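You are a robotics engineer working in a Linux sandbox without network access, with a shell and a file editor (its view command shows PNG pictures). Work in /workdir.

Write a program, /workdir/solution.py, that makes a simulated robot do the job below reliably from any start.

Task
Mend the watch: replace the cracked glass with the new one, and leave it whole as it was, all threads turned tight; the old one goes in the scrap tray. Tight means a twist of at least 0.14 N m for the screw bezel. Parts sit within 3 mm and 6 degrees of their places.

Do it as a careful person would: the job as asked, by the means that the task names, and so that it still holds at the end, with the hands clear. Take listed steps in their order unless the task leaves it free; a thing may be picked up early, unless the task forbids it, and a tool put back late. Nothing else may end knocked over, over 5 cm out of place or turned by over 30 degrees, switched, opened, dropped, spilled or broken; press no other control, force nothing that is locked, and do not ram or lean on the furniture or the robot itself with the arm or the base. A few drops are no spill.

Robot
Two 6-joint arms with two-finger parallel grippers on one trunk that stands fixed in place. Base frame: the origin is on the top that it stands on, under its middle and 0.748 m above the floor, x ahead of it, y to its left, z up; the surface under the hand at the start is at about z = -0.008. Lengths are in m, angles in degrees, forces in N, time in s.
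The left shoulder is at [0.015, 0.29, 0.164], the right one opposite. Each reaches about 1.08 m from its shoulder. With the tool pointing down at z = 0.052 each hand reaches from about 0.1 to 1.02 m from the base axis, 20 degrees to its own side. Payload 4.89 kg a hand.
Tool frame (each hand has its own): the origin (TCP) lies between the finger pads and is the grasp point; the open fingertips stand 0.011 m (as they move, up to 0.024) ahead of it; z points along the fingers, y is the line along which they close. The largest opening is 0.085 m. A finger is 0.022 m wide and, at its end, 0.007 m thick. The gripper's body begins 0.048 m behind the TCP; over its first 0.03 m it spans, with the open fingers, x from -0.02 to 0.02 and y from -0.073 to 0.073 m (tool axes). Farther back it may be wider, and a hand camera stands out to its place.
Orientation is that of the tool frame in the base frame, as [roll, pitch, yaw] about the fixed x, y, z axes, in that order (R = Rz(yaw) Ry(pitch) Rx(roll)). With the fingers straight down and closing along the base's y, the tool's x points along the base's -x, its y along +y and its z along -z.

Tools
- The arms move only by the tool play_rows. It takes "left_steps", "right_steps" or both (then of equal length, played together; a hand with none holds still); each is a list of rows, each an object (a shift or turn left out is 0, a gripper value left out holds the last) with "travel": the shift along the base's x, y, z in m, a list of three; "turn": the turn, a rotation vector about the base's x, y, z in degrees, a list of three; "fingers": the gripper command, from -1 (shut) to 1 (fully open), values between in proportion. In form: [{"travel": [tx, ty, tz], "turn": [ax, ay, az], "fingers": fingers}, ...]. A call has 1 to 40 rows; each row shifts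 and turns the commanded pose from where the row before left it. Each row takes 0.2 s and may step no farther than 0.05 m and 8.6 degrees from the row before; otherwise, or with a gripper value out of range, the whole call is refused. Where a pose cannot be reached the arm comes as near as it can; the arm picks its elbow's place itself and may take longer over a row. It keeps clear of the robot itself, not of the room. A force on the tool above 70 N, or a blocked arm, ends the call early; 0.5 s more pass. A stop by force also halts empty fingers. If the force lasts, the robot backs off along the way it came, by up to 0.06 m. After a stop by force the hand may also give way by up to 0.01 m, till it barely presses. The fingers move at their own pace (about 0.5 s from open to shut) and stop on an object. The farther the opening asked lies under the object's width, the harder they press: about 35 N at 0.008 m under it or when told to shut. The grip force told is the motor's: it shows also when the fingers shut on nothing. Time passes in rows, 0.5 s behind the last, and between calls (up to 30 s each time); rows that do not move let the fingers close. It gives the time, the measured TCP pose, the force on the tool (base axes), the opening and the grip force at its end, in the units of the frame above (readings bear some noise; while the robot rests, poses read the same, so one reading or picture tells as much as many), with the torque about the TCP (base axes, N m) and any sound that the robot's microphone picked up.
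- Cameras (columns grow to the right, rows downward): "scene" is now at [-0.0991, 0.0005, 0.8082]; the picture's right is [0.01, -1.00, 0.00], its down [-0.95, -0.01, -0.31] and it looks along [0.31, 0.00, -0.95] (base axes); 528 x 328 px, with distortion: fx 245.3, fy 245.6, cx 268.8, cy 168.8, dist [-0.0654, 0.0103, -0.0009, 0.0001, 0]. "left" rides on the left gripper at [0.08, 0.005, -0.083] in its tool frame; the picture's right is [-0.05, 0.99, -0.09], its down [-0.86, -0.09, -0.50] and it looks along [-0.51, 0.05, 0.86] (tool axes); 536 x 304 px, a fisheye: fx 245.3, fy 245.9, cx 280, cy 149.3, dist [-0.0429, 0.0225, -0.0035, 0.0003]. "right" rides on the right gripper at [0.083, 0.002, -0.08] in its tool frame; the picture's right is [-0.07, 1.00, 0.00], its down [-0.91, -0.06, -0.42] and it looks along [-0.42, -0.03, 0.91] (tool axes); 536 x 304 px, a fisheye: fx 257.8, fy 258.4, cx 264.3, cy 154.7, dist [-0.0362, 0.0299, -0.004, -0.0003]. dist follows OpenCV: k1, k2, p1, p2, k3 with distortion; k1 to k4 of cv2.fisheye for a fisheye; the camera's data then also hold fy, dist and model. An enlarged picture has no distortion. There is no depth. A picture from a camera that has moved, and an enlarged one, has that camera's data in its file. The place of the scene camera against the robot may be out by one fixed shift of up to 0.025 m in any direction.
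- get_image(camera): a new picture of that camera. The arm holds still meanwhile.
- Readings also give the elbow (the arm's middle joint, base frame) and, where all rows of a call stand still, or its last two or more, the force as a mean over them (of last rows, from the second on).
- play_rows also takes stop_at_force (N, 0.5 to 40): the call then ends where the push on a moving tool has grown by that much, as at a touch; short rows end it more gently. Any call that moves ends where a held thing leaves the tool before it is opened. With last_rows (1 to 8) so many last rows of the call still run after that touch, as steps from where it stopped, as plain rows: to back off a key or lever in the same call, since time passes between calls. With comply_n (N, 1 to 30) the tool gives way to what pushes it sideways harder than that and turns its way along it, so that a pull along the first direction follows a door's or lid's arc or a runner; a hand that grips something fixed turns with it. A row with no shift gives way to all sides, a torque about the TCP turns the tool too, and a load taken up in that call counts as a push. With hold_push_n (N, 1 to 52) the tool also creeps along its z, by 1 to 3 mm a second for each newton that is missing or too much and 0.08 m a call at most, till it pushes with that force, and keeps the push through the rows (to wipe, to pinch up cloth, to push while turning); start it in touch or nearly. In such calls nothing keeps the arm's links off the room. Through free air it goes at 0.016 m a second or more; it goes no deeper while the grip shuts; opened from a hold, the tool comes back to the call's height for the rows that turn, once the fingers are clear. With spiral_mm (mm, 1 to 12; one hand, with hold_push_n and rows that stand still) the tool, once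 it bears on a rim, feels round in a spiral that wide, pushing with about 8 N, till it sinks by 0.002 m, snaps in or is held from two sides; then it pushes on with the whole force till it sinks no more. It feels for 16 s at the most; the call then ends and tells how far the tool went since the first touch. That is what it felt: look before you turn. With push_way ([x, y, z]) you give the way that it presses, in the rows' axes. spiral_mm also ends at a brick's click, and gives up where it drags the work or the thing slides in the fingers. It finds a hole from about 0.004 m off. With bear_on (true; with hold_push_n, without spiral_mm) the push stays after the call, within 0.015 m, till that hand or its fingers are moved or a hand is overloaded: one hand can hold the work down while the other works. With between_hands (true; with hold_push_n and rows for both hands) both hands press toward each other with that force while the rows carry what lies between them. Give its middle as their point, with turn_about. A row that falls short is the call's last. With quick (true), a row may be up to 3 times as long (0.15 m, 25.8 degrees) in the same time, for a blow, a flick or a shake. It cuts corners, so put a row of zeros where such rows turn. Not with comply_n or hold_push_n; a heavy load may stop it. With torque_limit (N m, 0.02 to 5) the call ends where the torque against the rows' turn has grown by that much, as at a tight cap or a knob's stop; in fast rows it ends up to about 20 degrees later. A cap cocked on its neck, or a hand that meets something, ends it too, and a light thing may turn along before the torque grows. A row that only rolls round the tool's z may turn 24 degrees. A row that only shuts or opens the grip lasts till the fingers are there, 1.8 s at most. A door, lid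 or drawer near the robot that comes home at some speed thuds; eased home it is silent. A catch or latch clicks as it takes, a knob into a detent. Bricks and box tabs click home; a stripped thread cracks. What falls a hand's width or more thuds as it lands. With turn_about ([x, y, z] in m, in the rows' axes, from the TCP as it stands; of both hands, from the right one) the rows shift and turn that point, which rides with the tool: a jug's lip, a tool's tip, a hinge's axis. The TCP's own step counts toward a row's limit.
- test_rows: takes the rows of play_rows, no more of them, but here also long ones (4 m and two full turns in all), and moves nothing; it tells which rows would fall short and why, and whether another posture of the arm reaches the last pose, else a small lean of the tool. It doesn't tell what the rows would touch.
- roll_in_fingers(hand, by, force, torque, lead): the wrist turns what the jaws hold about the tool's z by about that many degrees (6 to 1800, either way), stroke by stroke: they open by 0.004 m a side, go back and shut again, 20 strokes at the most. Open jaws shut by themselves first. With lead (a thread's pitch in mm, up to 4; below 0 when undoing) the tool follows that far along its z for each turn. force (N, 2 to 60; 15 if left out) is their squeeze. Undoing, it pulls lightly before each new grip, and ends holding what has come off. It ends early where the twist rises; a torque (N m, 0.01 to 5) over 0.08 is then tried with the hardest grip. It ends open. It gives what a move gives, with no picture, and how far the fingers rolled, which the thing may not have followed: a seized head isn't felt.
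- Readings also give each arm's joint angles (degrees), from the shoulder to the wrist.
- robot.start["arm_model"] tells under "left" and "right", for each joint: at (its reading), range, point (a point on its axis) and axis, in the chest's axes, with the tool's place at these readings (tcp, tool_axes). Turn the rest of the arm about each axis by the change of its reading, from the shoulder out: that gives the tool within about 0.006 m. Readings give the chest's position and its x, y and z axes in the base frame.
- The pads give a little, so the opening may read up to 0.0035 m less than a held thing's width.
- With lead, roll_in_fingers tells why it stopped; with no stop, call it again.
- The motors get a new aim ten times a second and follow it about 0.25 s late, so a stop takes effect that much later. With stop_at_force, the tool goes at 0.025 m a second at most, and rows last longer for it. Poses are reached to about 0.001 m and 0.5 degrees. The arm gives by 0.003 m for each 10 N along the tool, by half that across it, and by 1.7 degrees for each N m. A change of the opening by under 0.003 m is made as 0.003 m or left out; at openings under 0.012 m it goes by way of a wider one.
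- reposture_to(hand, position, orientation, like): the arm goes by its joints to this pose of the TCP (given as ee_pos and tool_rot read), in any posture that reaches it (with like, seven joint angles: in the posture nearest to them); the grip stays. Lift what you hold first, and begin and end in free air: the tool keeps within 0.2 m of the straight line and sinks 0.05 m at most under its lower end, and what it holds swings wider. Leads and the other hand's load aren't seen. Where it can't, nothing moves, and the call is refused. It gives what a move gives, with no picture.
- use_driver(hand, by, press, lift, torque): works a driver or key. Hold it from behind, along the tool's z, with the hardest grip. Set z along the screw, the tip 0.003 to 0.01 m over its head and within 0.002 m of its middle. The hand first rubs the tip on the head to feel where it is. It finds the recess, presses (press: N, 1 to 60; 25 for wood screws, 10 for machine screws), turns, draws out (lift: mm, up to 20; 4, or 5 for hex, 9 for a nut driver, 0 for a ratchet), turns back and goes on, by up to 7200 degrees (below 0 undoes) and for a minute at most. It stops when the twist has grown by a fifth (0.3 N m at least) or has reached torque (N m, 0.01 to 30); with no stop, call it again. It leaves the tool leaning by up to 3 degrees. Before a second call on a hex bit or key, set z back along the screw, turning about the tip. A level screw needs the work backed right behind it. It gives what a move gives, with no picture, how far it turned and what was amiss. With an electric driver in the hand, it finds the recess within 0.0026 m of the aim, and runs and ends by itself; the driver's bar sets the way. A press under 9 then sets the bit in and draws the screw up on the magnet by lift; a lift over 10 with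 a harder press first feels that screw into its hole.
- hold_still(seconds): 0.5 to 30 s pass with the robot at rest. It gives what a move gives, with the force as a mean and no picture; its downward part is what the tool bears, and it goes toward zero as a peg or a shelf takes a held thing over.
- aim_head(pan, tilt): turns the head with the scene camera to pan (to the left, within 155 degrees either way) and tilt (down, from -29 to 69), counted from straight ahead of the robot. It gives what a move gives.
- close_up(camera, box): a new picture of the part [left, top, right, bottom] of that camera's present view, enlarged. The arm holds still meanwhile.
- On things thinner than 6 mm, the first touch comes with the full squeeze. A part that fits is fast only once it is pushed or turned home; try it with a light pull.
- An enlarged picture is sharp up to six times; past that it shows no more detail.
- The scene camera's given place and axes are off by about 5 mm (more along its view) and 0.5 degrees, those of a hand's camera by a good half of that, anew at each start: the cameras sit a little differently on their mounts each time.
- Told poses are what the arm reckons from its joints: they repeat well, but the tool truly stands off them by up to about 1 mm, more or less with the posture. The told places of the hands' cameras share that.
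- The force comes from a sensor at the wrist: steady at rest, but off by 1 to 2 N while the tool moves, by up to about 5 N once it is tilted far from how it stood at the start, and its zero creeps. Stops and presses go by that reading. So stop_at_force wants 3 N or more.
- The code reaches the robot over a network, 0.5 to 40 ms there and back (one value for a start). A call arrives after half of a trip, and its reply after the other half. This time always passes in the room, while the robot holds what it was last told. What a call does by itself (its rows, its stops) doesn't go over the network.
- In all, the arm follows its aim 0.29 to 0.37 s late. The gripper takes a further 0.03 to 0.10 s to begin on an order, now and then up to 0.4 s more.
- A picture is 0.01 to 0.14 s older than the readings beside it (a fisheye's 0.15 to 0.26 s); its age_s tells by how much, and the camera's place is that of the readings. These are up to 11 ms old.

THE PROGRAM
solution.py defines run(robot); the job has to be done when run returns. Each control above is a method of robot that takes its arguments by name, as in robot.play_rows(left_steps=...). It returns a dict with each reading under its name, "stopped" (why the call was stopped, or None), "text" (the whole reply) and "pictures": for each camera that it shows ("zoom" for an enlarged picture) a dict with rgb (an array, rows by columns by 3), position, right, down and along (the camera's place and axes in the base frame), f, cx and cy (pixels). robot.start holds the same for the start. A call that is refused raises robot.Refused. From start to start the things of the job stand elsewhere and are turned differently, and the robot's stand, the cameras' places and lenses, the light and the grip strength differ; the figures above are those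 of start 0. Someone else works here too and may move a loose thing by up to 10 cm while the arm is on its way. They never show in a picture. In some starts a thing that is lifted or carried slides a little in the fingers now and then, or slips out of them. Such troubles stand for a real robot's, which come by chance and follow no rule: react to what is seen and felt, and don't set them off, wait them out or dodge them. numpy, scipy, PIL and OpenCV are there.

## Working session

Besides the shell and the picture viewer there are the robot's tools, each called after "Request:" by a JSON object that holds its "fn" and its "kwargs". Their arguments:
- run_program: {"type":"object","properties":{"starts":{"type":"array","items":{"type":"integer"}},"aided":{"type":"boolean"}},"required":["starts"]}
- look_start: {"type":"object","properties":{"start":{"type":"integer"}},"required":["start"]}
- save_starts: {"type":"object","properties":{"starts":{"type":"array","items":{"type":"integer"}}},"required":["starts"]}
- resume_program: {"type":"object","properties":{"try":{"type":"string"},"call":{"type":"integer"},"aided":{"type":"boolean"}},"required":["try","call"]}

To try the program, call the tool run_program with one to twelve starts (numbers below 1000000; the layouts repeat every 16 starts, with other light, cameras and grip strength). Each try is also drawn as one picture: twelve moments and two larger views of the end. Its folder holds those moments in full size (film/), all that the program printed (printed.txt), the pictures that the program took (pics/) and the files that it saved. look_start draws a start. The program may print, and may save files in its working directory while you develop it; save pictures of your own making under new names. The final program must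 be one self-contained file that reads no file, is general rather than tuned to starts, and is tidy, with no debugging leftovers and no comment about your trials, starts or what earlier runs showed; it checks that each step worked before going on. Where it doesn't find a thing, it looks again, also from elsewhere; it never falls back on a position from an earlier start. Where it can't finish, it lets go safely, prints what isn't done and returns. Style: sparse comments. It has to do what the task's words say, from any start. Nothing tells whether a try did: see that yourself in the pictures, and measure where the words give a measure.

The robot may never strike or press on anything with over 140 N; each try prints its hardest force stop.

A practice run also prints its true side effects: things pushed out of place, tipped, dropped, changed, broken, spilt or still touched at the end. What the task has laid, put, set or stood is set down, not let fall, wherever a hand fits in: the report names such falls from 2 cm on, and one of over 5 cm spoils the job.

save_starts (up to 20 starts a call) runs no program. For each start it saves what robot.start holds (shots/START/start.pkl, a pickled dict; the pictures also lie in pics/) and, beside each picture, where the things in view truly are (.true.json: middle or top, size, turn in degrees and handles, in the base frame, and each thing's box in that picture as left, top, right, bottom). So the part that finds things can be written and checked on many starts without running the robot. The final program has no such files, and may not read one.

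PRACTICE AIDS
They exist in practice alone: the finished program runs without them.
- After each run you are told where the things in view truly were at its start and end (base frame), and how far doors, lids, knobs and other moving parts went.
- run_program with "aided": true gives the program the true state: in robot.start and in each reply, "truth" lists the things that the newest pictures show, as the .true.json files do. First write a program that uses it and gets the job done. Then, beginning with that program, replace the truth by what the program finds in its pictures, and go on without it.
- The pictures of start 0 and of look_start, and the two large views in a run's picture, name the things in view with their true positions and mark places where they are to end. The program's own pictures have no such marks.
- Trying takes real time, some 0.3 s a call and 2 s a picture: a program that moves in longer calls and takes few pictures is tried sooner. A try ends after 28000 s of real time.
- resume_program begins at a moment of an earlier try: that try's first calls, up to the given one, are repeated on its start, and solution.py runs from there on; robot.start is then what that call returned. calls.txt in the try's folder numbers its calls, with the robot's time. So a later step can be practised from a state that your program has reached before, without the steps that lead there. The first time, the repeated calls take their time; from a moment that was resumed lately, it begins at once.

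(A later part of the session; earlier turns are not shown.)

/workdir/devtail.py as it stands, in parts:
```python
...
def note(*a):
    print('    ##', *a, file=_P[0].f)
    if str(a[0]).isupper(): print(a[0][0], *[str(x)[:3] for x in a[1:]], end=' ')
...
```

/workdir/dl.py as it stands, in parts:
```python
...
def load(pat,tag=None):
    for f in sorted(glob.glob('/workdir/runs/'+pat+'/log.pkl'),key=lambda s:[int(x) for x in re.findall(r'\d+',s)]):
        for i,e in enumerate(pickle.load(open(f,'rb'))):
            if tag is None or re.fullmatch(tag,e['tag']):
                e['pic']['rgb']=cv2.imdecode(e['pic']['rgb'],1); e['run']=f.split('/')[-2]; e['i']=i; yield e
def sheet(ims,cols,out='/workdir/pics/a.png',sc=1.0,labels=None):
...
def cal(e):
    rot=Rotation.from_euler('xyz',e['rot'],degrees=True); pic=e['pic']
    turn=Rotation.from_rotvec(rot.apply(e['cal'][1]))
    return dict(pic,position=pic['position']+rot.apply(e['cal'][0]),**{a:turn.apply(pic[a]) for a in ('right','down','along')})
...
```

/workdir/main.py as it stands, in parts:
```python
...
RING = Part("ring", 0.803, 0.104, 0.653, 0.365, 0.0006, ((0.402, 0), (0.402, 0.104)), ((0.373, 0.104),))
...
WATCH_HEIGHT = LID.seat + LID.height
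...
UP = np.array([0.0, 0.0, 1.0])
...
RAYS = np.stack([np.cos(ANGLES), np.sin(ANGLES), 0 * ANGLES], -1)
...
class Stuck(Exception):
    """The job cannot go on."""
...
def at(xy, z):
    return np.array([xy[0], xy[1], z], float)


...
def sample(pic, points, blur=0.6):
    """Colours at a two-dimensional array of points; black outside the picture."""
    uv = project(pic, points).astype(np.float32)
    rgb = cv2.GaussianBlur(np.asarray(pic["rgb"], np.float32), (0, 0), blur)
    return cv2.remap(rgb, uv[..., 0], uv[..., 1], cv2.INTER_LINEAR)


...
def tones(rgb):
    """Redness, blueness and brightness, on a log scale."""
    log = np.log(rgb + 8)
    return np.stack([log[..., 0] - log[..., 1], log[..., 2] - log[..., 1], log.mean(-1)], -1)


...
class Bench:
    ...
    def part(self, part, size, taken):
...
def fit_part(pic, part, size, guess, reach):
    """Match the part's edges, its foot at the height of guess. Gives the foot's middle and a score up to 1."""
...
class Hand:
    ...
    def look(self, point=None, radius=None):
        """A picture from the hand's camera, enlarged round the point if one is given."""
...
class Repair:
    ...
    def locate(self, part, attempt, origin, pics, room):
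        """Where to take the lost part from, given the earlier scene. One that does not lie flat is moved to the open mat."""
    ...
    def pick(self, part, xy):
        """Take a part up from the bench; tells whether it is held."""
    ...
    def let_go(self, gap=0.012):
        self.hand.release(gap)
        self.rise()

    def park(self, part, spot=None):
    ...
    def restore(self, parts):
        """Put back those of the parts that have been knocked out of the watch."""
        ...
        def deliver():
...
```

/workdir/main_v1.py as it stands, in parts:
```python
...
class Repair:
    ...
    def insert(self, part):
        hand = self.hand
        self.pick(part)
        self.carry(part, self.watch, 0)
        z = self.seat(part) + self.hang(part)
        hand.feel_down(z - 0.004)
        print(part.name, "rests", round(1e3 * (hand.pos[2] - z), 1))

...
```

```bash
cd /workdir && sed -n 800,1200p main.py; cat devtail.py; cat exp_knock.py; cat build.py; cat t8.py; cat dl.py
```

```text
        hand, guess = self.hand, at(xy, self.bench_z)
        yaw = self.roomy_yaw(part, xy)
        if yaw is None:
            self.places[part] = self.rescue(part, guess + part.height * self.size / 2 * UP, UP)
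            return False
        hand.fingers(FULLY_OPEN)
        self.travel(xy, self.hover, yaw)
        pic = hand.look(guess, 0.05)
        foot, score = fit_part(pic, part, self.size, guess, 0.012)
        top, reverse = fit_part(pic, upside_down(part), self.size, guess, 0.012)
        note("on bench", part.name, foot.round(4), round(float(score), 2), round(float(reverse), 2))
        overturned = reverse > max(score - 0.03, 0.42)
        if part == OLD_GLASS and overturned:
            return self.grasp(part, top, yaw, self.bench_z, leeway=0.006)
        if part == OLD_GLASS and score > 0.4 and not cracked(pic, foot + part.height * self.size * UP):
            self.places[GLASS] = foot[:2]
            return False
        if part != RING and overturned:
            self.turn_over(part, top, yaw)
            return False
        self.vacated = foot[:2]
        return score > 0.4 and self.grasp(part, foot, yaw, self.bench_z)

    def carry(self, part, xy, yaw=None):
        hand = self.hand
        hurdle = self.seat(GLASS) + (0.06 if part in (GLASS, OLD_GLASS) else GLASS.height) * self.size
        z = hurdle + 0.007 + self.hang(part)
        hand.to_height(z, 0.008)
        yaw = self.choose_yaw(xy, lambda yaw: 0) if yaw is None else yaw
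        self.travel(xy, z, hand.yaw if yaw is None else yaw)

    def lower(self, part, floor):
        """Sink until the held part bears. Gives how far over the floor its foot is then."""
        hand, z = self.hand, floor + self.hang(part)
        if hand.aim[2] < z + 0.022 or not hand.feel_down(z + 0.02, step=0.003):
            hand.feel_down(z - 0.008, 3.5)
        return hand.pos[2] - z

    def let_go(self, gap=0.012):
        self.hand.release(gap)
        self.rise()

    def park(self, part, spot=None):
        for last in (False, True):
            spot = self.free_spot(part) if spot is None or last else spot
            self.carry(part, spot, self.roomy_yaw(part, spot))
            if self.lower(part, self.bench_z) < 0.005:
                break
        self.let_go()
        self.places[part] = spot
        return True

    def move(self, part, deliver, beneath=()):
        """Take the part from wherever it is and deliver it, starting over after a slip or a miss."""
        loosen = {LID: self.pull_lid, BEZEL: self.unscrew_bezel, RING: self.lift_ring}.get(part, self.lift_glass)
        scene = self.places[part], self.snapshots(), self.room
        searches = self.rescues = 0
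        for _ in range(20):
            try:
                if part not in self.places:
                    searches += 1
                    self.places[part] = self.locate(part, searches - 1, *scene)
                    if self.places[part] is not self.watch:
                        self.restore(beneath)
                place = self.places.pop(part)
                if (loosen() if place is self.watch else self.pick(part, place)) and deliver():
                    return
            except Slipped:
                note("SLIPPED", part.name)
                self.let_go(0.02)
            except OutOfReach:
                note("OUT")
                if self.hand.held:
                    self.park(part)
        raise Stuck(f"cannot get the {part.name} to its place")

    # parts that lie awkwardly

    def seize(self, width, tips, yaw, tilt):
        """Grip something of this width with the fingertips at this point, or as low as they get."""
        hand = self.hand
        dip = 0.011 * np.sin(np.radians(tilt))
        tips = at(tips - pointing_down(yaw).apply([dip, 0, 0]), max(tips[2], self.bench_z + 0.0012 + abs(dip)))
        tcp = tips - pointing_down(yaw, tilt).apply(tip_length(width) * UP)
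        hand.fingers(width + 0.02)
        self.travel(tcp, tcp[2] + 0.035, yaw, tilt)
        if hand.feel_down(tcp[2], step=0.0015):
            note("seize stopped", round(1e3 * (hand.pos[2] - tcp[2]), 1))
            hand.to_height(hand.aim[2] + 0.0025 + tip_length(width - 0.01) - tip_length(hand.opening))
        self.misses.append((tips, yaw))
        if not hand.grip(width, 0.01, min(0.007, width - 0.0008)):
            raise Slipped
        if hand.follow([hand.at_height(self.hover + 0.02)], 0.003, stop_at_force=6):  # snagged: draw it off sideways
            way = [Pose(hand.aim - 0.006 * UP + far * self.outward(tips), yaw, tilt) for far in (0, 0.04)]
            if hand.follow(way, 0.002, stop_at_force=8):
                raise Slipped
        self.misses.pop()

    def touch_down(self, spot, yaw, tilt):
        self.travel(spot, self.bench_z + 0.065, yaw, tilt)
        self.hand.feel_down(self.bench_z + 0.01, 3.5)

    def rescue(self, part, centre, axis):
        """Lay the part flat on a free place, which is returned. It is gripped across, or else by its wall on either side."""
        side = (0, 1, -1)[self.rescues % 3] if part.hole > 0 else 0
        self.rescues += 1
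        note("R", side)
        spot, *grips = self.leaning_spot(part, -30, 30) if axis[2] < 0.4 else [self.free_spot(part, [(0, -15), (0, 15)])]
        width, facing = part.width * self.size, axis
        if side:
            width, facing = width / 2 - part.hole * self.size + 0.003, unit(at(axis, 0) + 0.1 * self.outward(centre))
        tips = centre + side * (part.width / 2 + part.hole) * self.size / 2 * np.cross(facing, UP) - 0.005 * at(axis, 1)

        def cost(yaw, tilt):
            slope = abs(pointing_down(yaw).apply([0, 1, 0]) @ facing)
            gaps = self.room.for_pads(tips, width + 0.016, yaw), self.room.for_arm(tips, yaw, tilt)
            return 0.04 * slope ** 1.5 - np.minimum(gaps, 0.007) @ [0.3, 1] + 2e-4 * abs(tilt)

        yaw, tilt = self.choose_grip(tips, cost, (0, -12, 12, -22, 22))
        if yaw is None:
            raise Slipped
        self.seize(width, tips, yaw, tilt)
        (ahead, _, down), (_, aside, _) = pointing_down(yaw).inv().apply([axis, tips - centre])
        tilt -= np.degrees(np.arctan2(ahead, -down))
        yaw, tilt = grips[int(tilt > 0)] if grips else (0, np.clip(tilt, -15, 15))
        self.touch_down(spot + pointing_down(yaw).apply([0, aside, 0])[:2], yaw, tilt)
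        self.let_go()
        return spot

    def turn_over(self, part, foot, yaw):
        """Stand the part on its edge and roll it on, so that it turns between the pads."""
        hand, width = self.hand, part.width * self.size
        spot, first, second = self.leaning_spot(part, 35, -60)
        self.seize(width, foot, yaw, 0)
        self.touch_down(spot, 0, 0)
        self.let_go()
        self.seize(width, at(spot, self.bench_z), *first)
        self.touch_down(spot, *second)
        angles = np.radians(np.linspace(95, 150, 23))
        arc = pointing_down(hand.yaw).apply(np.stack([np.cos(angles), 0 * angles, -np.sin(angles)], -1)) * width / 2
        rows = [{"travel": step.tolist()} for step in np.diff(arc, axis=0)]
        hand.play(rows, hold_push_n=16 if part == LID else 12, push_way=[0, 0, -1])
        hand.sync()
        self.let_go(0.016)

    # taking apart

    def pull_lid(self):
        hand = self.hand
        if self.grasp(LID, self.watch, 0, self.seat(LID)):
            hand.follow([hand.at_height(hand.aim[2] + 0.016)], 0.001)
        return hand.held

    def turn_bezel(self, **options):
        """One spell of turning; gives the reason why it stopped."""
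        hand = self.hand
        stopped = str(hand.call("roll_in_fingers", hand=hand.name, **options)["stopped"])
        hand.sync()
        if "come off" not in stopped:
            hand.held = None
        return stopped

    def unscrew_bezel(self):
        hand = self.hand
        for spell in range(8):
            if not self.grasp(BEZEL, self.watch, hand.yaw * bool(spell), self.seat(BEZEL)):
                break
            low = hand.aim[2]
            if hand.follow([hand.at_height(low + 0.007)], 0.0005, stop_at_force=6):
                hand.to_height(low)
                self.turn_bezel(by=-720, force=30, lead=-1.0)
            if hand.held:
                hand.to_height(low + 0.012, 0.002)
                break
        return hand.held

    def lift_ring(self):
        """A ring pushed against the glass clings to it, so lift only while the cracks stay put."""
        hand = self.hand
        face = at(self.watch, self.seat(GLASS) + GLASS.height * self.size)
        for aside in (0, -0.8, 0.8, -0.3, 0.4, -1.2, 1.2) * 4:
            if not self.straddle(RING, self.watch + [0, aside / 1000], 0, self.seat(RING)):
                raise Slipped
            low, before = hand.aim, hand.look(face, 0.035)
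            if not hand.grip(RING.width * self.size, 0.006):
                raise Slipped
            hand.follow([Pose(low + 0.0015 * UP, 0), Pose(low + 0.0015 * UP, 10)], 0.001)
            for lift in (0.007, 0.017):
                hand.go(low + lift * UP, 10, step=0.0015)
                shift = crack_shift(before, hand.look(face, 0.035), face)
                note("shift", round(1e3 * shift, 1))
                if shift > 0.0017:
                    hand.feel_down(low[2] + 0.001)
                    hand.release()
                    break
            else:
                return hand.held
        raise Stuck("the ring does not come off the glass")

    def lift_glass(self):
        if self.grasp(GLASS, self.watch, 0, self.seat(GLASS)):
            self.hand.to_height(self.hand.aim[2] + 0.006, 0.001)
        return self.hand.held

    def set_aside(self, part, grips=((0, 0),)):
        spot = self.free_spot(part, grips)
        self.move(part, lambda: self.park(part, spot))

    def remove_bezel(self):
        self.levels[GLASS], self.levels[BEZEL] = self.gauge(GLASS), self.gauge(BEZEL)
        self.set_aside(BEZEL, [(0, 0), (self.hand.side * 270, 0)])

    def scrap_glass(self):
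        self.tray = self.survey(Bench.tray, "the tray", TRAY_RIM)
        self.move(OLD_GLASS, self.put_in_tray)

    def put_in_tray(self):
        hand = self.hand
        xy, lengthwise, extent = self.tray
        for _ in range(6):
            self.carry(OLD_GLASS, xy, self.choose_yaw(xy, lambda yaw: 1e-4 * max(skew(yaw, lengthwise), 20)))
            view = Bench(hand.look(), self.bench_z + TRAY_RIM)
            middle, lengthwise, seen = view.tray() or self.survey(Bench.tray, "the tray", TRAY_RIM)
            xy = middle - hand.rot.apply([(extent - seen) / 2, 0, 0])[:2]  # the fingers hide the near rim
            note("tray", xy.round(4), round(seen, 3), round(extent, 3))
            if np.linalg.norm(xy - hand.pos[:2]) < 0.007 and self.lower(OLD_GLASS, self.bench_z) < 0.012:
                foot = at(hand.pos, self.bench_z + 0.004)
                self.let_go(0.007)
                pic = hand.look(foot, 0.05)
                note("in tray", round(float(fit_part(pic, GLASS, self.size, foot, 0.012)[1]), 2))
                return fit_part(pic, GLASS, self.size, foot, 0.012)[1] > 0.4 or cracked(pic, foot + GLASS.height * self.size * UP)
        raise Stuck("cannot get the cracked glass into the tray")

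    # putting together

    def gauge(self, part):
        """How far the top of a part on the watch lies over its due height, by touch."""
        due = self.seat(part) + part.height * self.size
        level = self.touch(self.watch, due, 0.008, {GLASS: 0.3, BEZEL: 0.79, LID: 0.7}[part] * self.size) - due
        note("gauge", part.name, round(1e3 * level, 1))
        return level - self.levels.get(part, 0)

    def sits(self, part):
        """Whether the part is in its place on the watch."""
        if part != RING:
            return abs(self.gauge(part)) < 0.0008
        foot = at(self.watch, self.seat(RING))
        self.hand.fingers(self.span(RING))
        self.travel(self.watch, self.hover, 0)
        seen, score = fit_part(self.hand.look(foot, 0.04), RING, self.size, foot, 0.008)
        note("ring", (1e3 * (seen - foot)).round(1), round(float(score), 2))
        return score > 0.5 and np.linalg.norm(seen - foot) < 0.0018

    def restore(self, parts):
        """Put back those of the parts that have been knocked out of the watch."""
        for part in parts:
            if not self.sits(part):
                note("KNOCKED", part.name)
                place = self.find_on_mat(part)
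                self.places[part] = self.watch if place is None else place
                self.put_on(part)

    def put_on(self, part):
        def deliver():
            self.carry(part, self.watch)
            if self.askew(part) or not self.settle(part):
                self.park(part, self.vacated)
                return False
            if part == BEZEL:
                return self.tighten_bezel()
            self.let_go()
            return self.click_lid() if part == LID else self.sits(part)

        self.move(part, deliver, {RING: [GLASS], BEZEL: [GLASS, RING]}.get(part, []))
        if part in (RING, BEZEL) and abs(self.gauge(GLASS)) > 0.0015:
            raise Stuck("the new glass has left its seat")

    def settle(self, part):
        """Let the chamfers guide the held part down; tells whether it got to its seat."""
        rest = self.lower(part, self.seat(part))
        if rest > 0.011:
            return False
        low = self.hand.press(10) - self.hang(part) - self.seat(part)
        note("settle", part.name, round(1e3 * rest, 1), round(1e3 * low, 1))
        return low < {BEZEL: 0.005, LID: 0.0025}.get(part, 0.001)

    def tighten_bezel(self):
        hand = self.hand
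        hand.release()
        for _ in range(8):
            if not self.grasp(BEZEL, self.watch, hand.yaw, self.seat(BEZEL)):
                break
            if "rose to the torque" in self.turn_bezel(by=540, force=20, lead=1.0, torque=TIGHT):
                self.let_go()
                return self.sits(BEZEL)
        return False

    def click_lid(self):
        hand = self.hand
        for force in (20, 35, 50):
            hand.fingers(0.7 * self.size)
            self.travel(self.watch, self.top + 0.032, 0)
            hand.feel_down(self.top + 0.018)
            hand.press(force)
            self.rise()
            level = self.gauge(LID)
            note("snaps", force, hand.snaps)
            if abs(level) < (0.0008 if hand.snaps else 0.0003):
                return True
        return False

    def find_glass(self):
        self.places[GLASS] = self.find_on_mat(GLASS)
        if self.places[GLASS] is None:
            raise Stuck("cannot find the new glass")

    def fit_glass(self):
        self.find_glass()
        self.put_on(GLASS)

    def fit_lid(self):
        self.hand.snaps = 0
        self.put_on(LID)

    def retire(self):
        """Set down what is still held and lift the hand clear."""
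        hand = self.hand
        hand.sync()
        if hand.held:
            hand.held = None
            hand.feel_down(self.bench_z + 0.015, step=0.002)
        hand.release()
        hand.follow([hand.at_height(max(hand.aim[2], self.hover + 0.12))], 0.02)


def run(robot):
    job = Repair(robot)
    steps = {
        "find the watch": job.find_watch,
        "measure it": job.measure_watch,
        "find the new glass": job.find_glass,
        "take off the lid": lambda: job.set_aside(LID),
        "unscrew the bezel": job.remove_bezel,
        "take off the ring": lambda: job.set_aside(RING),
        "scrap the cracked glass": job.scrap_glass,
        "fit the new glass": job.fit_glass,
        "fit the ring": lambda: job.put_on(RING),
        "screw the bezel tight": lambda: job.put_on(BEZEL),
        "click the lid on": job.fit_lid,
    }
    try:
        for name in list(steps):
            steps[name]()
            del steps[name]
        print("The watch is mended.")
    except (Stuck, robot.Refused) as trouble:
        print(f"Stopped: {trouble}. Not done: {', '.join(steps)}.")
    finally:
        job.retire()


# ======== development wrapper
import pickle, sys, traceback
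class _Proxy:
    def __init__(s, r):
        s._r = r; s.start = r.start; s.Refused = r.Refused; s.log = []; s.truth = {}; s.st = dict(r.start); s.n = 0; s.f = open('trace.txt', 'w'); s.job = None; s.last = {}
    def __getattr__(s, name):
        fn = getattr(s._r, name)
        def call(**k):
            fr = sys._getframe(1); stack = []; part = None
            while fr:
                if isinstance(fr.f_locals.get('self'), Repair):
                    stack.append(fr.f_code.co_name); s.job = fr.f_locals['self']
                    if part is None and isinstance(fr.f_locals.get('part'), Part): part = fr.f_locals['part'].name
                fr = fr.f_back
            tag = '/'.join(stack[::-1])
            r = fn(**k); s.n += 1
            s.st.update({a: b for a, b in r.items() if a != 'pictures'})
            for t in r.get('truth') or []: s.truth[t['name']] = t
            h = k.get('hand') or ('left' if 'left_steps' in k else 'right' if 'right_steps' in k else s.job.hand.name)
            j = s.job
            for c, p in (r.get('pictures') or {}).items():
                q = dict(p); q['rgb'] = cv2.imencode('.png', p['rgb'])[1]
                H = j.hand
                s.log.append(dict(tag=tag + ':' + c, part=part, n=s.n, pic=q, truth=dict(s.truth), hand=h, pos=np.array(s.st[h + '_ee_pos']), rot=s.st[h + '_tool_rot'], op=s.st[h + '_opening'],
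                                  cal=(H.camera_shift, H.camera_turn), size=j.size, top=j.top, bench=j.bench_z, watch=j.watch))
            if name == 'test_rows':
                if 'every row is in reach' not in r['text']: print(s.n, tag, 'TEST', r['text'][:160].replace('\n', ' '), file=s.f)
                return r
            known = ('clock', 'left_', 'right_', 'chest', 'head', 'truth')
            extra = [l[:220] for l in r['text'].split('\n') if l and not l.startswith(known) and 'joints allow' not in l and 'as much as was asked' not in l]
            if name in ('get_image', 'close_up'):
                print(s.n, tag, name, file=s.f)
            elif name != 'hold_still' or extra:
                print(s.n, tag, name[:4], {a: b for a, b in k.items() if 'steps' not in a and a != 'hand'} or '', 't%.0f' % s.st['clock'], h[0], (np.array(s.st[h + '_ee_pos']) * 1e3).round(1).tolist(), s.st[h + '_tool_rot'], 'F', s.st[h + '_force'], 'Tz', s.st[h + '_ft_torque'][2],
                      'op', round(s.st[h + '_opening'] * 1e3, 1), s.st[h + '_finger_force'], 'STOP' if r['stopped'] else '', extra or '', file=s.f)
            for nm in ('watch lid', 'screw bezel', 'sealing ring', 'cracked glass', 'new glass', 'scrap tray', 'leaflet'):
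                t = s.truth.get(nm)
                if t:
                    v = ([round(x * 1e3) for x in t.get('centre', t.get('top'))], t.get('tilt'))
                    if v != s.last.get(nm): print('        >', nm, *v, t['yaw'], file=s.f)
                    s.last[nm] = v
            s.f.flush()
            return r
        return call
_P = []
def note(*a):
    print('    ##', *a, file=_P[0].f)
    if str(a[0]).isupper(): print(a[0][0], *[str(x)[:3] for x in a[1:]], end=' ')
_run = run
def run(robot):
    p = _Proxy(robot); _P.append(p)
    try:
        (globals().get('_experiment') or _run)(p)
    except Exception:
        print(traceback.format_exc()[-220:]); print(traceback.format_exc(), file=p.f)
    finally:
        pickle.dump(p.log, open('log.pkl', 'wb'))
        j = p.job
        print('watch', j.watch, 'top', j.top, 'bench', j.bench_z, 'size', j.size, file=p.f); p.f.close()
        if p.truth and j.watch is not None:
            for t in robot.get_image(camera=j.hand.name).get('truth') or []: p.truth[t['name']] = t
            c = lambda n: np.array(p.truth[n].get('centre', p.truth[n].get('top')))
            print('END', [(round(1e3 * np.linalg.norm(c(n)[:2] - j.watch)), round(1e3 * (c(n)[2] - j.top))) for n in ('new glass', 'sealing ring', 'screw bezel', 'watch lid') if n in p.truth], round(1e3 * np.linalg.norm((c('cracked glass') - c('scrap tray'))[:2])))
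def _experiment(p):
    # when the ring or bezel is lost in assembly, the part beneath is secretly taken out as well
    move = Repair.move; locate = Repair.locate; todo = {RING: GLASS, BEZEL: RING}; steal = []
    def t_move(j, part, deliver, beneath=()):
        def d():
            if beneath and part in todo:
                steal.append(todo.pop(part)); h = j.hand
                h.to_height(h.aim[2] + 0.01); w = h.opening; h.fingers(w+0.008); h.to_height(h.aim[2] + 0.01); h.fingers(w-0.006); h.check_hold()
            return deliver()
        move(j, part, d, beneath)
    def t_locate(j, *a):
        r = locate(j, *a)
        if steal:
            q = steal.pop(); spot = j.free_spot(q)
            (j.lift_glass if q == GLASS else j.lift_ring)(); j.park(q, spot); del j.places[q]; print('| stole', q.name, end=' ')
        return r
    Repair.move, Repair.locate = t_move, t_locate
    _run(p)
import re
s=open('main.py').read()
s=''.join(l for l in s.splitlines(True) if not re.match(r'\s*note\(',l))
assert 'note(' not in s
compile(s,'s','exec'); open('solution.py','w').write(s); print(len(s.splitlines()),'lines; longest',max(map(len,s.splitlines())))
from dl import *
import sys
es=[e for e in load(sys.argv[1],sys.argv[2])]
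print(len(es), es[0]['pic']['rgb'].shape)
sheet([e['pic']['rgb'].copy() for e in es],int(sys.argv[3]),sc=float(sys.argv[4]),labels=[e['run'][4:]+' '+e['tag'][-25:] for e in es])
import pickle,glob,cv2,numpy as np,re
def load(pat,tag=None):
    for f in sorted(glob.glob('/workdir/runs/'+pat+'/log.pkl'),key=lambda s:[int(x) for x in re.findall(r'\d+',s)]):
        for i,e in enumerate(pickle.load(open(f,'rb'))):
            if tag is None or re.fullmatch(tag,e['tag']):
                e['pic']['rgb']=cv2.imdecode(e['pic']['rgb'],1); e['run']=f.split('/')[-2]; e['i']=i; yield e
def sheet(ims,cols,out='/workdir/pics/a.png',sc=1.0,labels=None):
    ims=[cv2.cvtColor(i,cv2.COLOR_GRAY2RGB) if i.ndim==2 else i for i in ims]
    ims=[cv2.resize(i,None,fx=sc,fy=sc,interpolation=cv2.INTER_AREA) for i in ims]
    H=max(i.shape[0] for i in ims);W=max(i.shape[1] for i in ims)
    m=np.zeros((H*((len(ims)+cols-1)//cols),W*cols,3),np.uint8)
    for j,i in enumerate(ims):
        if labels: cv2.putText(i,str(labels[j]),(2,12),0,0.42,(0,0,0),3); cv2.putText(i,str(labels[j]),(2,12),0,0.42,(255,255,0),1)
        m[j//cols*H:j//cols*H+i.shape[0],j%cols*W:j%cols*W+i.shape[1]]=i
    cv2.imwrite(out,m[...,::-1])
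from scipy.spatial.transform import Rotation
def cal(e):
    rot=Rotation.from_euler('xyz',e['rot'],degrees=True); pic=e['pic']
    turn=Rotation.from_rotvec(rot.apply(e['cal'][1]))
    return dict(pic,position=pic['position']+rot.apply(e['cal'][0]),**{a:turn.apply(pic[a]) for a in ('right','down','along')})
TN={'lid':'watch lid','bezel':'screw bezel','ring':'sealing ring','new glass':'new glass','cracked glass':'cracked glass'}
```

```bash
cd /workdir && ls runs | tail -40 | tr '\n' ' '; python t8.py '05[3-6]_*' '.*(sits|leave_ring).*:zoom' 8 0.35
```

```text
050_start218 050_start219 051_start208 051_start209 051_start224 052_start1004 052_start1005 052_start1006 052_start1007 052_start1008 052_start1009 052_start1010 052_start1011 052_start1012 052_start1013 052_start1014 052_start1015 053_start1014 053_start225 053_start230 053_start231 053_start232 053_start235 053_start237 053_start239 053_start240 053_start246 053_start248 053_start251 054_start240 055_start256 055_start257 055_start261 055_start262 055_start266 055_start267 055_start269 055_start271 056_start259 056_start266 23 (536, 536, 3)
```

View /workdir/pics/a.png

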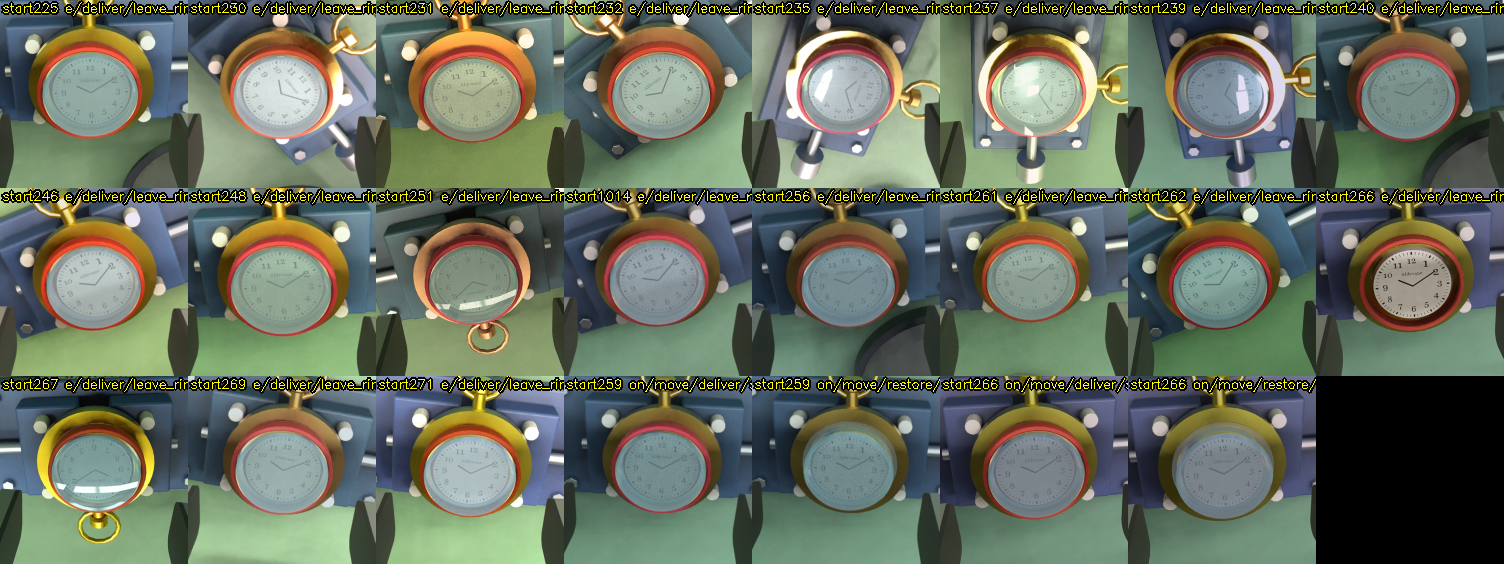

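```bash
cd /workdir && cat > t20.py <<'EOF'
from dl import *
import builtins; builtins.note=lambda *a:None
from main import *
for e in load('05[0-6]_*','.*(sits|leave_ring).*:zoom'):
    pic=cal(e); size=e['size']; foot=at(e['watch'], e['top']-(WATCH_HEIGHT-RING.seat)*size)
    seen,score=fit_part(pic,RING,size,foot,0.008)
    radii=np.array([0.25,0.38,0.387,0.395])
    red=tones(sample(pic,seen+size*(RING.height*UP+radii[:,None,None]*RAYS)))[...,0]
    m=np.median(red,1)
    print(e['run'],e['tag'][-22:],round(float(score),2),(1e3*(seen-foot)).round(1)[:2],(m[1:]-m[0]).round(2))
EOF
python t20.py
```

```text
050_start208 eliver/leave_ring:zoom 0.86 [-0.2  0.5] [1.18 1.31 1.23]
050_start209 eliver/leave_ring:zoom 0.85 [0.  0.7] [0.85 0.92 0.86]
050_start210 eliver/leave_ring:zoom 0.85 [0.2 0. ] [0.98 1.02 0.96]
050_start211 eliver/leave_ring:zoom 0.87 [0.  0.7] [1.24 1.26 1.15]
050_start212 eliver/leave_ring:zoom 0.84 [-0.2  0.2] [1.02 1.09 1.02]
050_start213 eliver/leave_ring:zoom 0.85 [-0.5  0. ] [0.93 0.98 0.91]
050_start214 eliver/leave_ring:zoom 0.83 [-0.2  1. ] [1.11 1.14 0.98]
050_start215 eliver/leave_ring:zoom 0.85 [-0.5  0. ] [1.07 1.12 1.07]
050_start216 eliver/leave_ring:zoom 0.84 [-1.   0.5] [0.88 0.96 0.86]
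050_start217 eliver/leave_ring:zoom 0.87 [-0.7  0. ] [0.97 1.   0.95]
050_start218 eliver/leave_ring:zoom 0.83 [-0.2  1. ] [0.85 0.9  0.85]
050_start219 eliver/leave_ring:zoom 0.79 [0.5 0. ] [0.91 0.94 0.65]
053_start225 eliver/leave_ring:zoom 0.88 [0.  0.7] [1.15 1.25 1.14]
053_start230 eliver/leave_ring:zoom 0.8 [-0.2  0. ] [0.83 0.82 0.68]
053_start231 eliver/leave_ring:zoom 0.84 [-0.2  0. ] [1.02 1.07 1.03]
053_start232 eliver/leave_ring:zoom 0.82 [-1.   0.5] [1.08 1.12 1.08]
053_start235 eliver/leave_ring:zoom 0.82 [0.  0.2] [0.76 0.81 0.72]
053_start237 eliver/leave_ring:zoom 0.8 [-0.7  0.2] [0.77 0.77 0.73]
053_start239 eliver/leave_ring:zoom 0.82 [-0.2  0.2] [0.75 0.78 0.69]
053_start240 eliver/leave_ring:zoom 0.86 [-1.   0.2] [1.06 1.09 1.  ]
053_start246 eliver/leave_ring:zoom 0.87 [0.2 0.7] [1.15 1.29 1.1 ]
053_start248 eliver/leave_ring:zoom 0.87 [-0.5  0. ] [1.17 1.27 1.13]
053_start251 eliver/leave_ring:zoom 0.78 [-0.5 -0.2] [1.04 1.07 1.  ]
053_start1014 eliver/leave_ring:zoom 0.86 [0.2 0.5] [1.02 1.07 0.99]
055_start256 eliver/leave_ring:zoom 0.82 [-0.5  0. ] [0.84 0.87 0.85]
055_start261 eliver/leave_ring:zoom 0.86 [-0.2  0.2] [0.99 1.05 0.96]
055_start262 eliver/leave_ring:zoom 0.88 [-0.5  0.2] [1.43 1.49 1.39]
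055_start266 eliver/leave_ring:zoom 0.82 [-0.2  0.2] [0.84 0.83 0.51]
055_start267 eliver/leave_ring:zoom 0.8 [ 0.2 -1. ] [0.95 0.98 0.89]
055_start269 eliver/leave_ring:zoom 0.84 [0.  0.5] [0.85 0.92 0.87]
055_start271 eliver/leave_ring:zoom 0.85 [-0.2  0.2] [0.95 1.   0.95]
056_start259 move/deliver/sits:zoom 0.87 [-0.7  0. ] [1.09 1.17 1.1 ]
056_start259 move/restore/sits:zoom 0.66 [0. 0.] [0.26 0.28 0.18]
056_start266 move/deliver/sits:zoom 0.86 [-0.5 -0.2] [0.97 1.01 0.95]
056_start266 move/restore/sits:zoom 0.66 [-0.2  0. ] [0.14 0.1  0.08]
```

```bash
cd /workdir && python - <<'EOF'
s=open('main.py').read()
old=s[s.index("        seen, score = fit_part(self.hand.look(foot, 0.04), RING, self.size, foot, 0.008)"):s.index("    def restore(self, parts):")]
new='''        pic = self.hand.look(foot, 0.04)
        seen, score = fit_part(pic, RING, self.size, foot, 0.008)
        circles = seen + self.size * (RING.height * UP + np.array([0.25 * RAYS, 0.385 * RAYS]))
        dial, rim = np.median(tones(sample(pic, circles))[..., 0], axis=1)
        note("ring", (1e3 * (seen - foot)).round(1), round(float(score), 2), round(float(rim - dial), 2))
        return score > 0.5 and rim - dial > 0.5 and np.linalg.norm(seen - foot) < 0.0018

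'''
s=s.replace(old,new); open('main.py','w').write(s)
EOF
cat main.py devtail.py exp_knock.py > solution.py
```

```text
(no output)
```

Request:
{"fn": "run_program", "kwargs": {"starts": [259,266,269], "aided": true}}

```text
start 259: the program ran to its end; ended at 1029 s after 759 calls; force stops 0; side effects: none; picture: runs/057_start259/film.png
truly, at the start (base frame, m): new glass middle [0.274, -0.037, -0.004], turned 148.0 degrees; watch lid middle [0.165, 0.156, 0.031], turned -88.0 degrees; scrap tray top [0.191, -0.131, -0.006], turned -82.0 degrees; leaflet middle [0.524, 0.114, 0.133], turned -73.0 degrees
truly, at the end (base frame, m): new glass middle [0.165, 0.156, 0.03], turned 149.0 degrees; sealing ring middle [0.165, 0.156, 0.029], turned -48.0 degrees; screw bezel middle [0.165, 0.156, 0.029], turned -36.0 degrees; watch lid middle [0.165, 0.156, 0.031], turned -89.0 degrees; cracked glass middle [0.194, -0.128, -0.001], turned -78.0 degrees; scrap tray top [0.191, -0.131, -0.006], turned -82.0 degrees; scrap tray middle [0.191, -0.131, -0.001], turned -82.0 degrees; leaflet middle [0.524, 0.114, 0.133], turned -73.0 degrees; white frame middle [0.3, -0.885, 0.011], turned -88.0 degrees; lens rest middle [0.408, -0.881, 0.0], turned -88.0 degrees; frame rest middle [0.298, -0.885, -0.002], turned -88.0 degrees
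S rin | stole new glass K new S bez | stole ring K rin The watch is mended.
END [(1, -8), (1, -9), (1, -9), (1, -7)] 4

start 266: the program ran to its end; ended at 1020 s after 766 calls; force stops 0; side effects: none; picture: runs/057_start266/film.png
truly, at the start (base frame, m): new glass middle [0.194, 0.026, 0.0], turned 10.0 degrees; sealing ring middle [0.154, 0.125, 0.035], turned -92.0 degrees; watch lid middle [0.154, 0.125, 0.037], turned -92.0 degrees; cracked glass middle [0.154, 0.125, 0.036], turned -92.0 degrees; scrap tray top [0.12, -0.18, -0.001], turned -109.0 degrees; leaflet middle [0.481, 0.082, 0.135], turned -88.0 degrees; scrap tray middle [0.12, -0.18, 0.004], turned -109.0 degrees
truly, at the end (base frame, m): new glass middle [0.155, 0.125, 0.036], turned 11.0 degrees; sealing ring middle [0.154, 0.125, 0.035], turned -57.0 degrees; screw bezel middle [0.154, 0.125, 0.035], turned 12.0 degrees; watch lid middle [0.154, 0.125, 0.037], turned -92.0 degrees; cracked glass middle [0.119, -0.18, 0.004], turned -76.0 degrees; scrap tray top [0.12, -0.18, -0.001], turned -109.0 degrees; leaflet middle [0.481, 0.082, 0.135], turned -88.0 degrees; scrap tray middle [0.12, -0.18, 0.004], turned -109.0 degrees; lens rest middle [0.324, -0.926, 0.004], turned -92.0 degrees; white frame middle [0.216, -0.922, 0.015], turned -92.0 degrees; frame rest middle [0.214, -0.922, 0.002], turned -92.0 degrees
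S rin | stole new glass K new S bez | stole ring K rin The watch is mended.
END [(0, -8), (1, -9), (1, -9), (1, -7)] 1

start 269: the program ran to its end; ended at 1224 s after 905 calls; force stops 0; side effects: none; picture: runs/057_start269/film.png
truly, at the start (base frame, m): new glass middle [0.048, -0.165, 0.001], turned -107.0 degrees; watch lid middle [0.159, 0.021, 0.036], turned -95.0 degrees; cracked glass middle [0.159, 0.021, 0.035], turned -95.0 degrees; scrap tray top [0.213, -0.192, -0.001], turned -17.0 degrees; leaflet middle [0.469, -0.042, 0.125], turned -102.0 degrees
truly, at the end (base frame, m): new glass middle [0.159, 0.021, 0.035], turned -106.0 degrees; sealing ring middle [0.158, 0.021, 0.034], turned -63.0 degrees; screw bezel middle [0.159, 0.021, 0.034], turned 33.0 degrees; watch lid middle [0.159, 0.021, 0.036], turned -95.0 degrees; cracked glass middle [0.214, -0.187, 0.005], turned 27.0 degrees; scrap tray top [0.213, -0.192, -0.001], turned -17.0 degrees; scrap tray middle [0.213, -0.192, 0.004], turned -17.0 degrees; leaflet middle [0.469, -0.042, 0.125], turned -102.0 degrees; lens rest middle [0.274, -1.037, 0.005], turned -95.0 degrees
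S rin R 0 | stole new glass K new S bez | stole ring K rin The watch is mended.
END [(0, -8), (1, -9), (0, -9), (0, -7)] 5
```

```bash
cd /workdir && python - <<'EOF'
s=open('main.py').read()
old=s[s.index("            try:\n                if part not in self.places:"):s.index("        raise Stuck(f\"cannot get the {part.name} to its place\")")]
new='''            try:
                if self.hand.held:
                    self.park(part)
                if part not in self.places:
                    searches += 1
                    self.places[part] = self.locate(part, searches - 1, *scene)
                    if self.places[part] is not self.watch:
                        self.restore(beneath)
                place = self.places.pop(part)
                if (loosen() if place is self.watch else self.pick(part, place)) and deliver():
                    return
            except Slipped:
                note("SLIPPED", part.name)
                self.let_go(0.02)
            except OutOfReach:
                note("OUT")
                continue
'''
s=s.replace(old,new); open('main.py','w').write(s)
EOF
python - <<'EOF'
import sys; sys.path.insert(0,'/workdir')
from dl import *
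es=[e for e in load('057_*','measure_watch:zoom')]
es=es[1::5]
sheet([e['pic']['rgb'].copy() for e in es],3,sc=0.9,labels=[e['run'] for e in es])
EOF
```

```text
(no output)
```

View /workdir/pics/a.png

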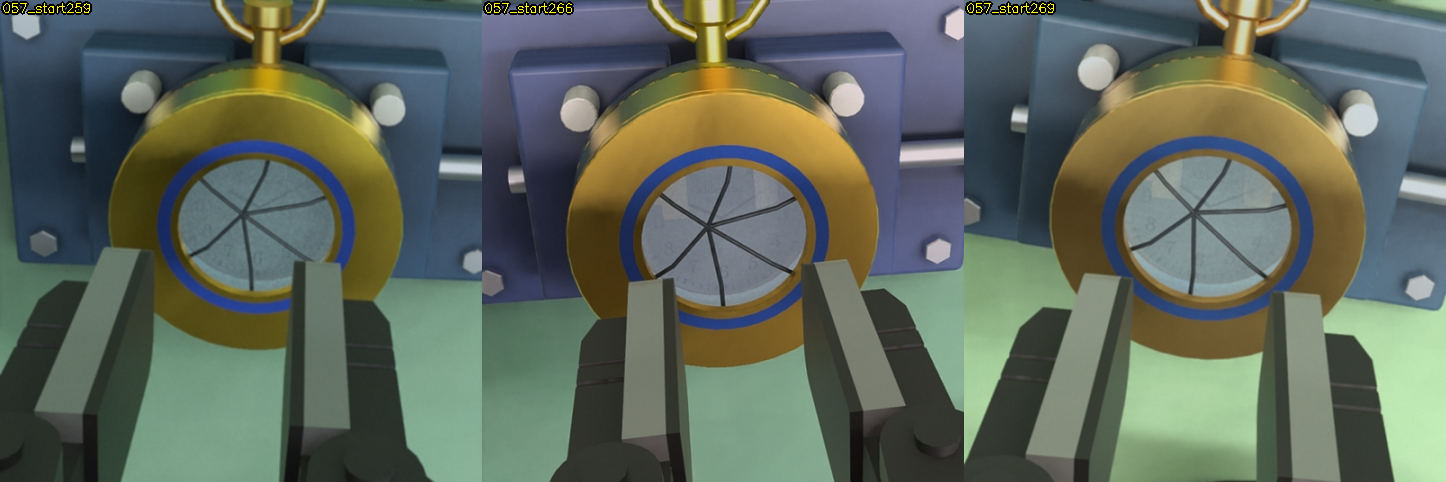

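```bash
cd /workdir && cp main.py main_v5.py && python build.py && python -m pyflakes solution.py 2>&1 | head; grep -n "open(\|pickle\|truth\|note" solution.py; grep -n "#" solution.py
```

```text
1146 lines; longest 133
python3.13: No module named pyflakes
10:# Sizes are in lid diameters. seat: height of the part's foot on the watch, over the bench; hole: its radius; bite: fingertips
11:# over the foot, in m; outline, marks, underside: circles (radius, height), the last as they show when the part is upside down.
67:# ---------------------------------------------------------------- seeing
384:# ---------------------------------------------------------------- moving
543:# ---------------------------------------------------------------- the job
557:    # geometry and getting about
637:    # finding things
778:    # handling
871:    # parts that lie awkwardly
886:        if hand.follow([hand.at_height(self.hover + 0.02)], 0.003, stop_at_force=6):  # snagged: draw it off sideways
938:    # taking apart
1015:            xy = middle - hand.rot.apply([(extent - seen) / 2, 0, 0])[:2]  # the fingers hide the near rim
1023:    # putting together
```

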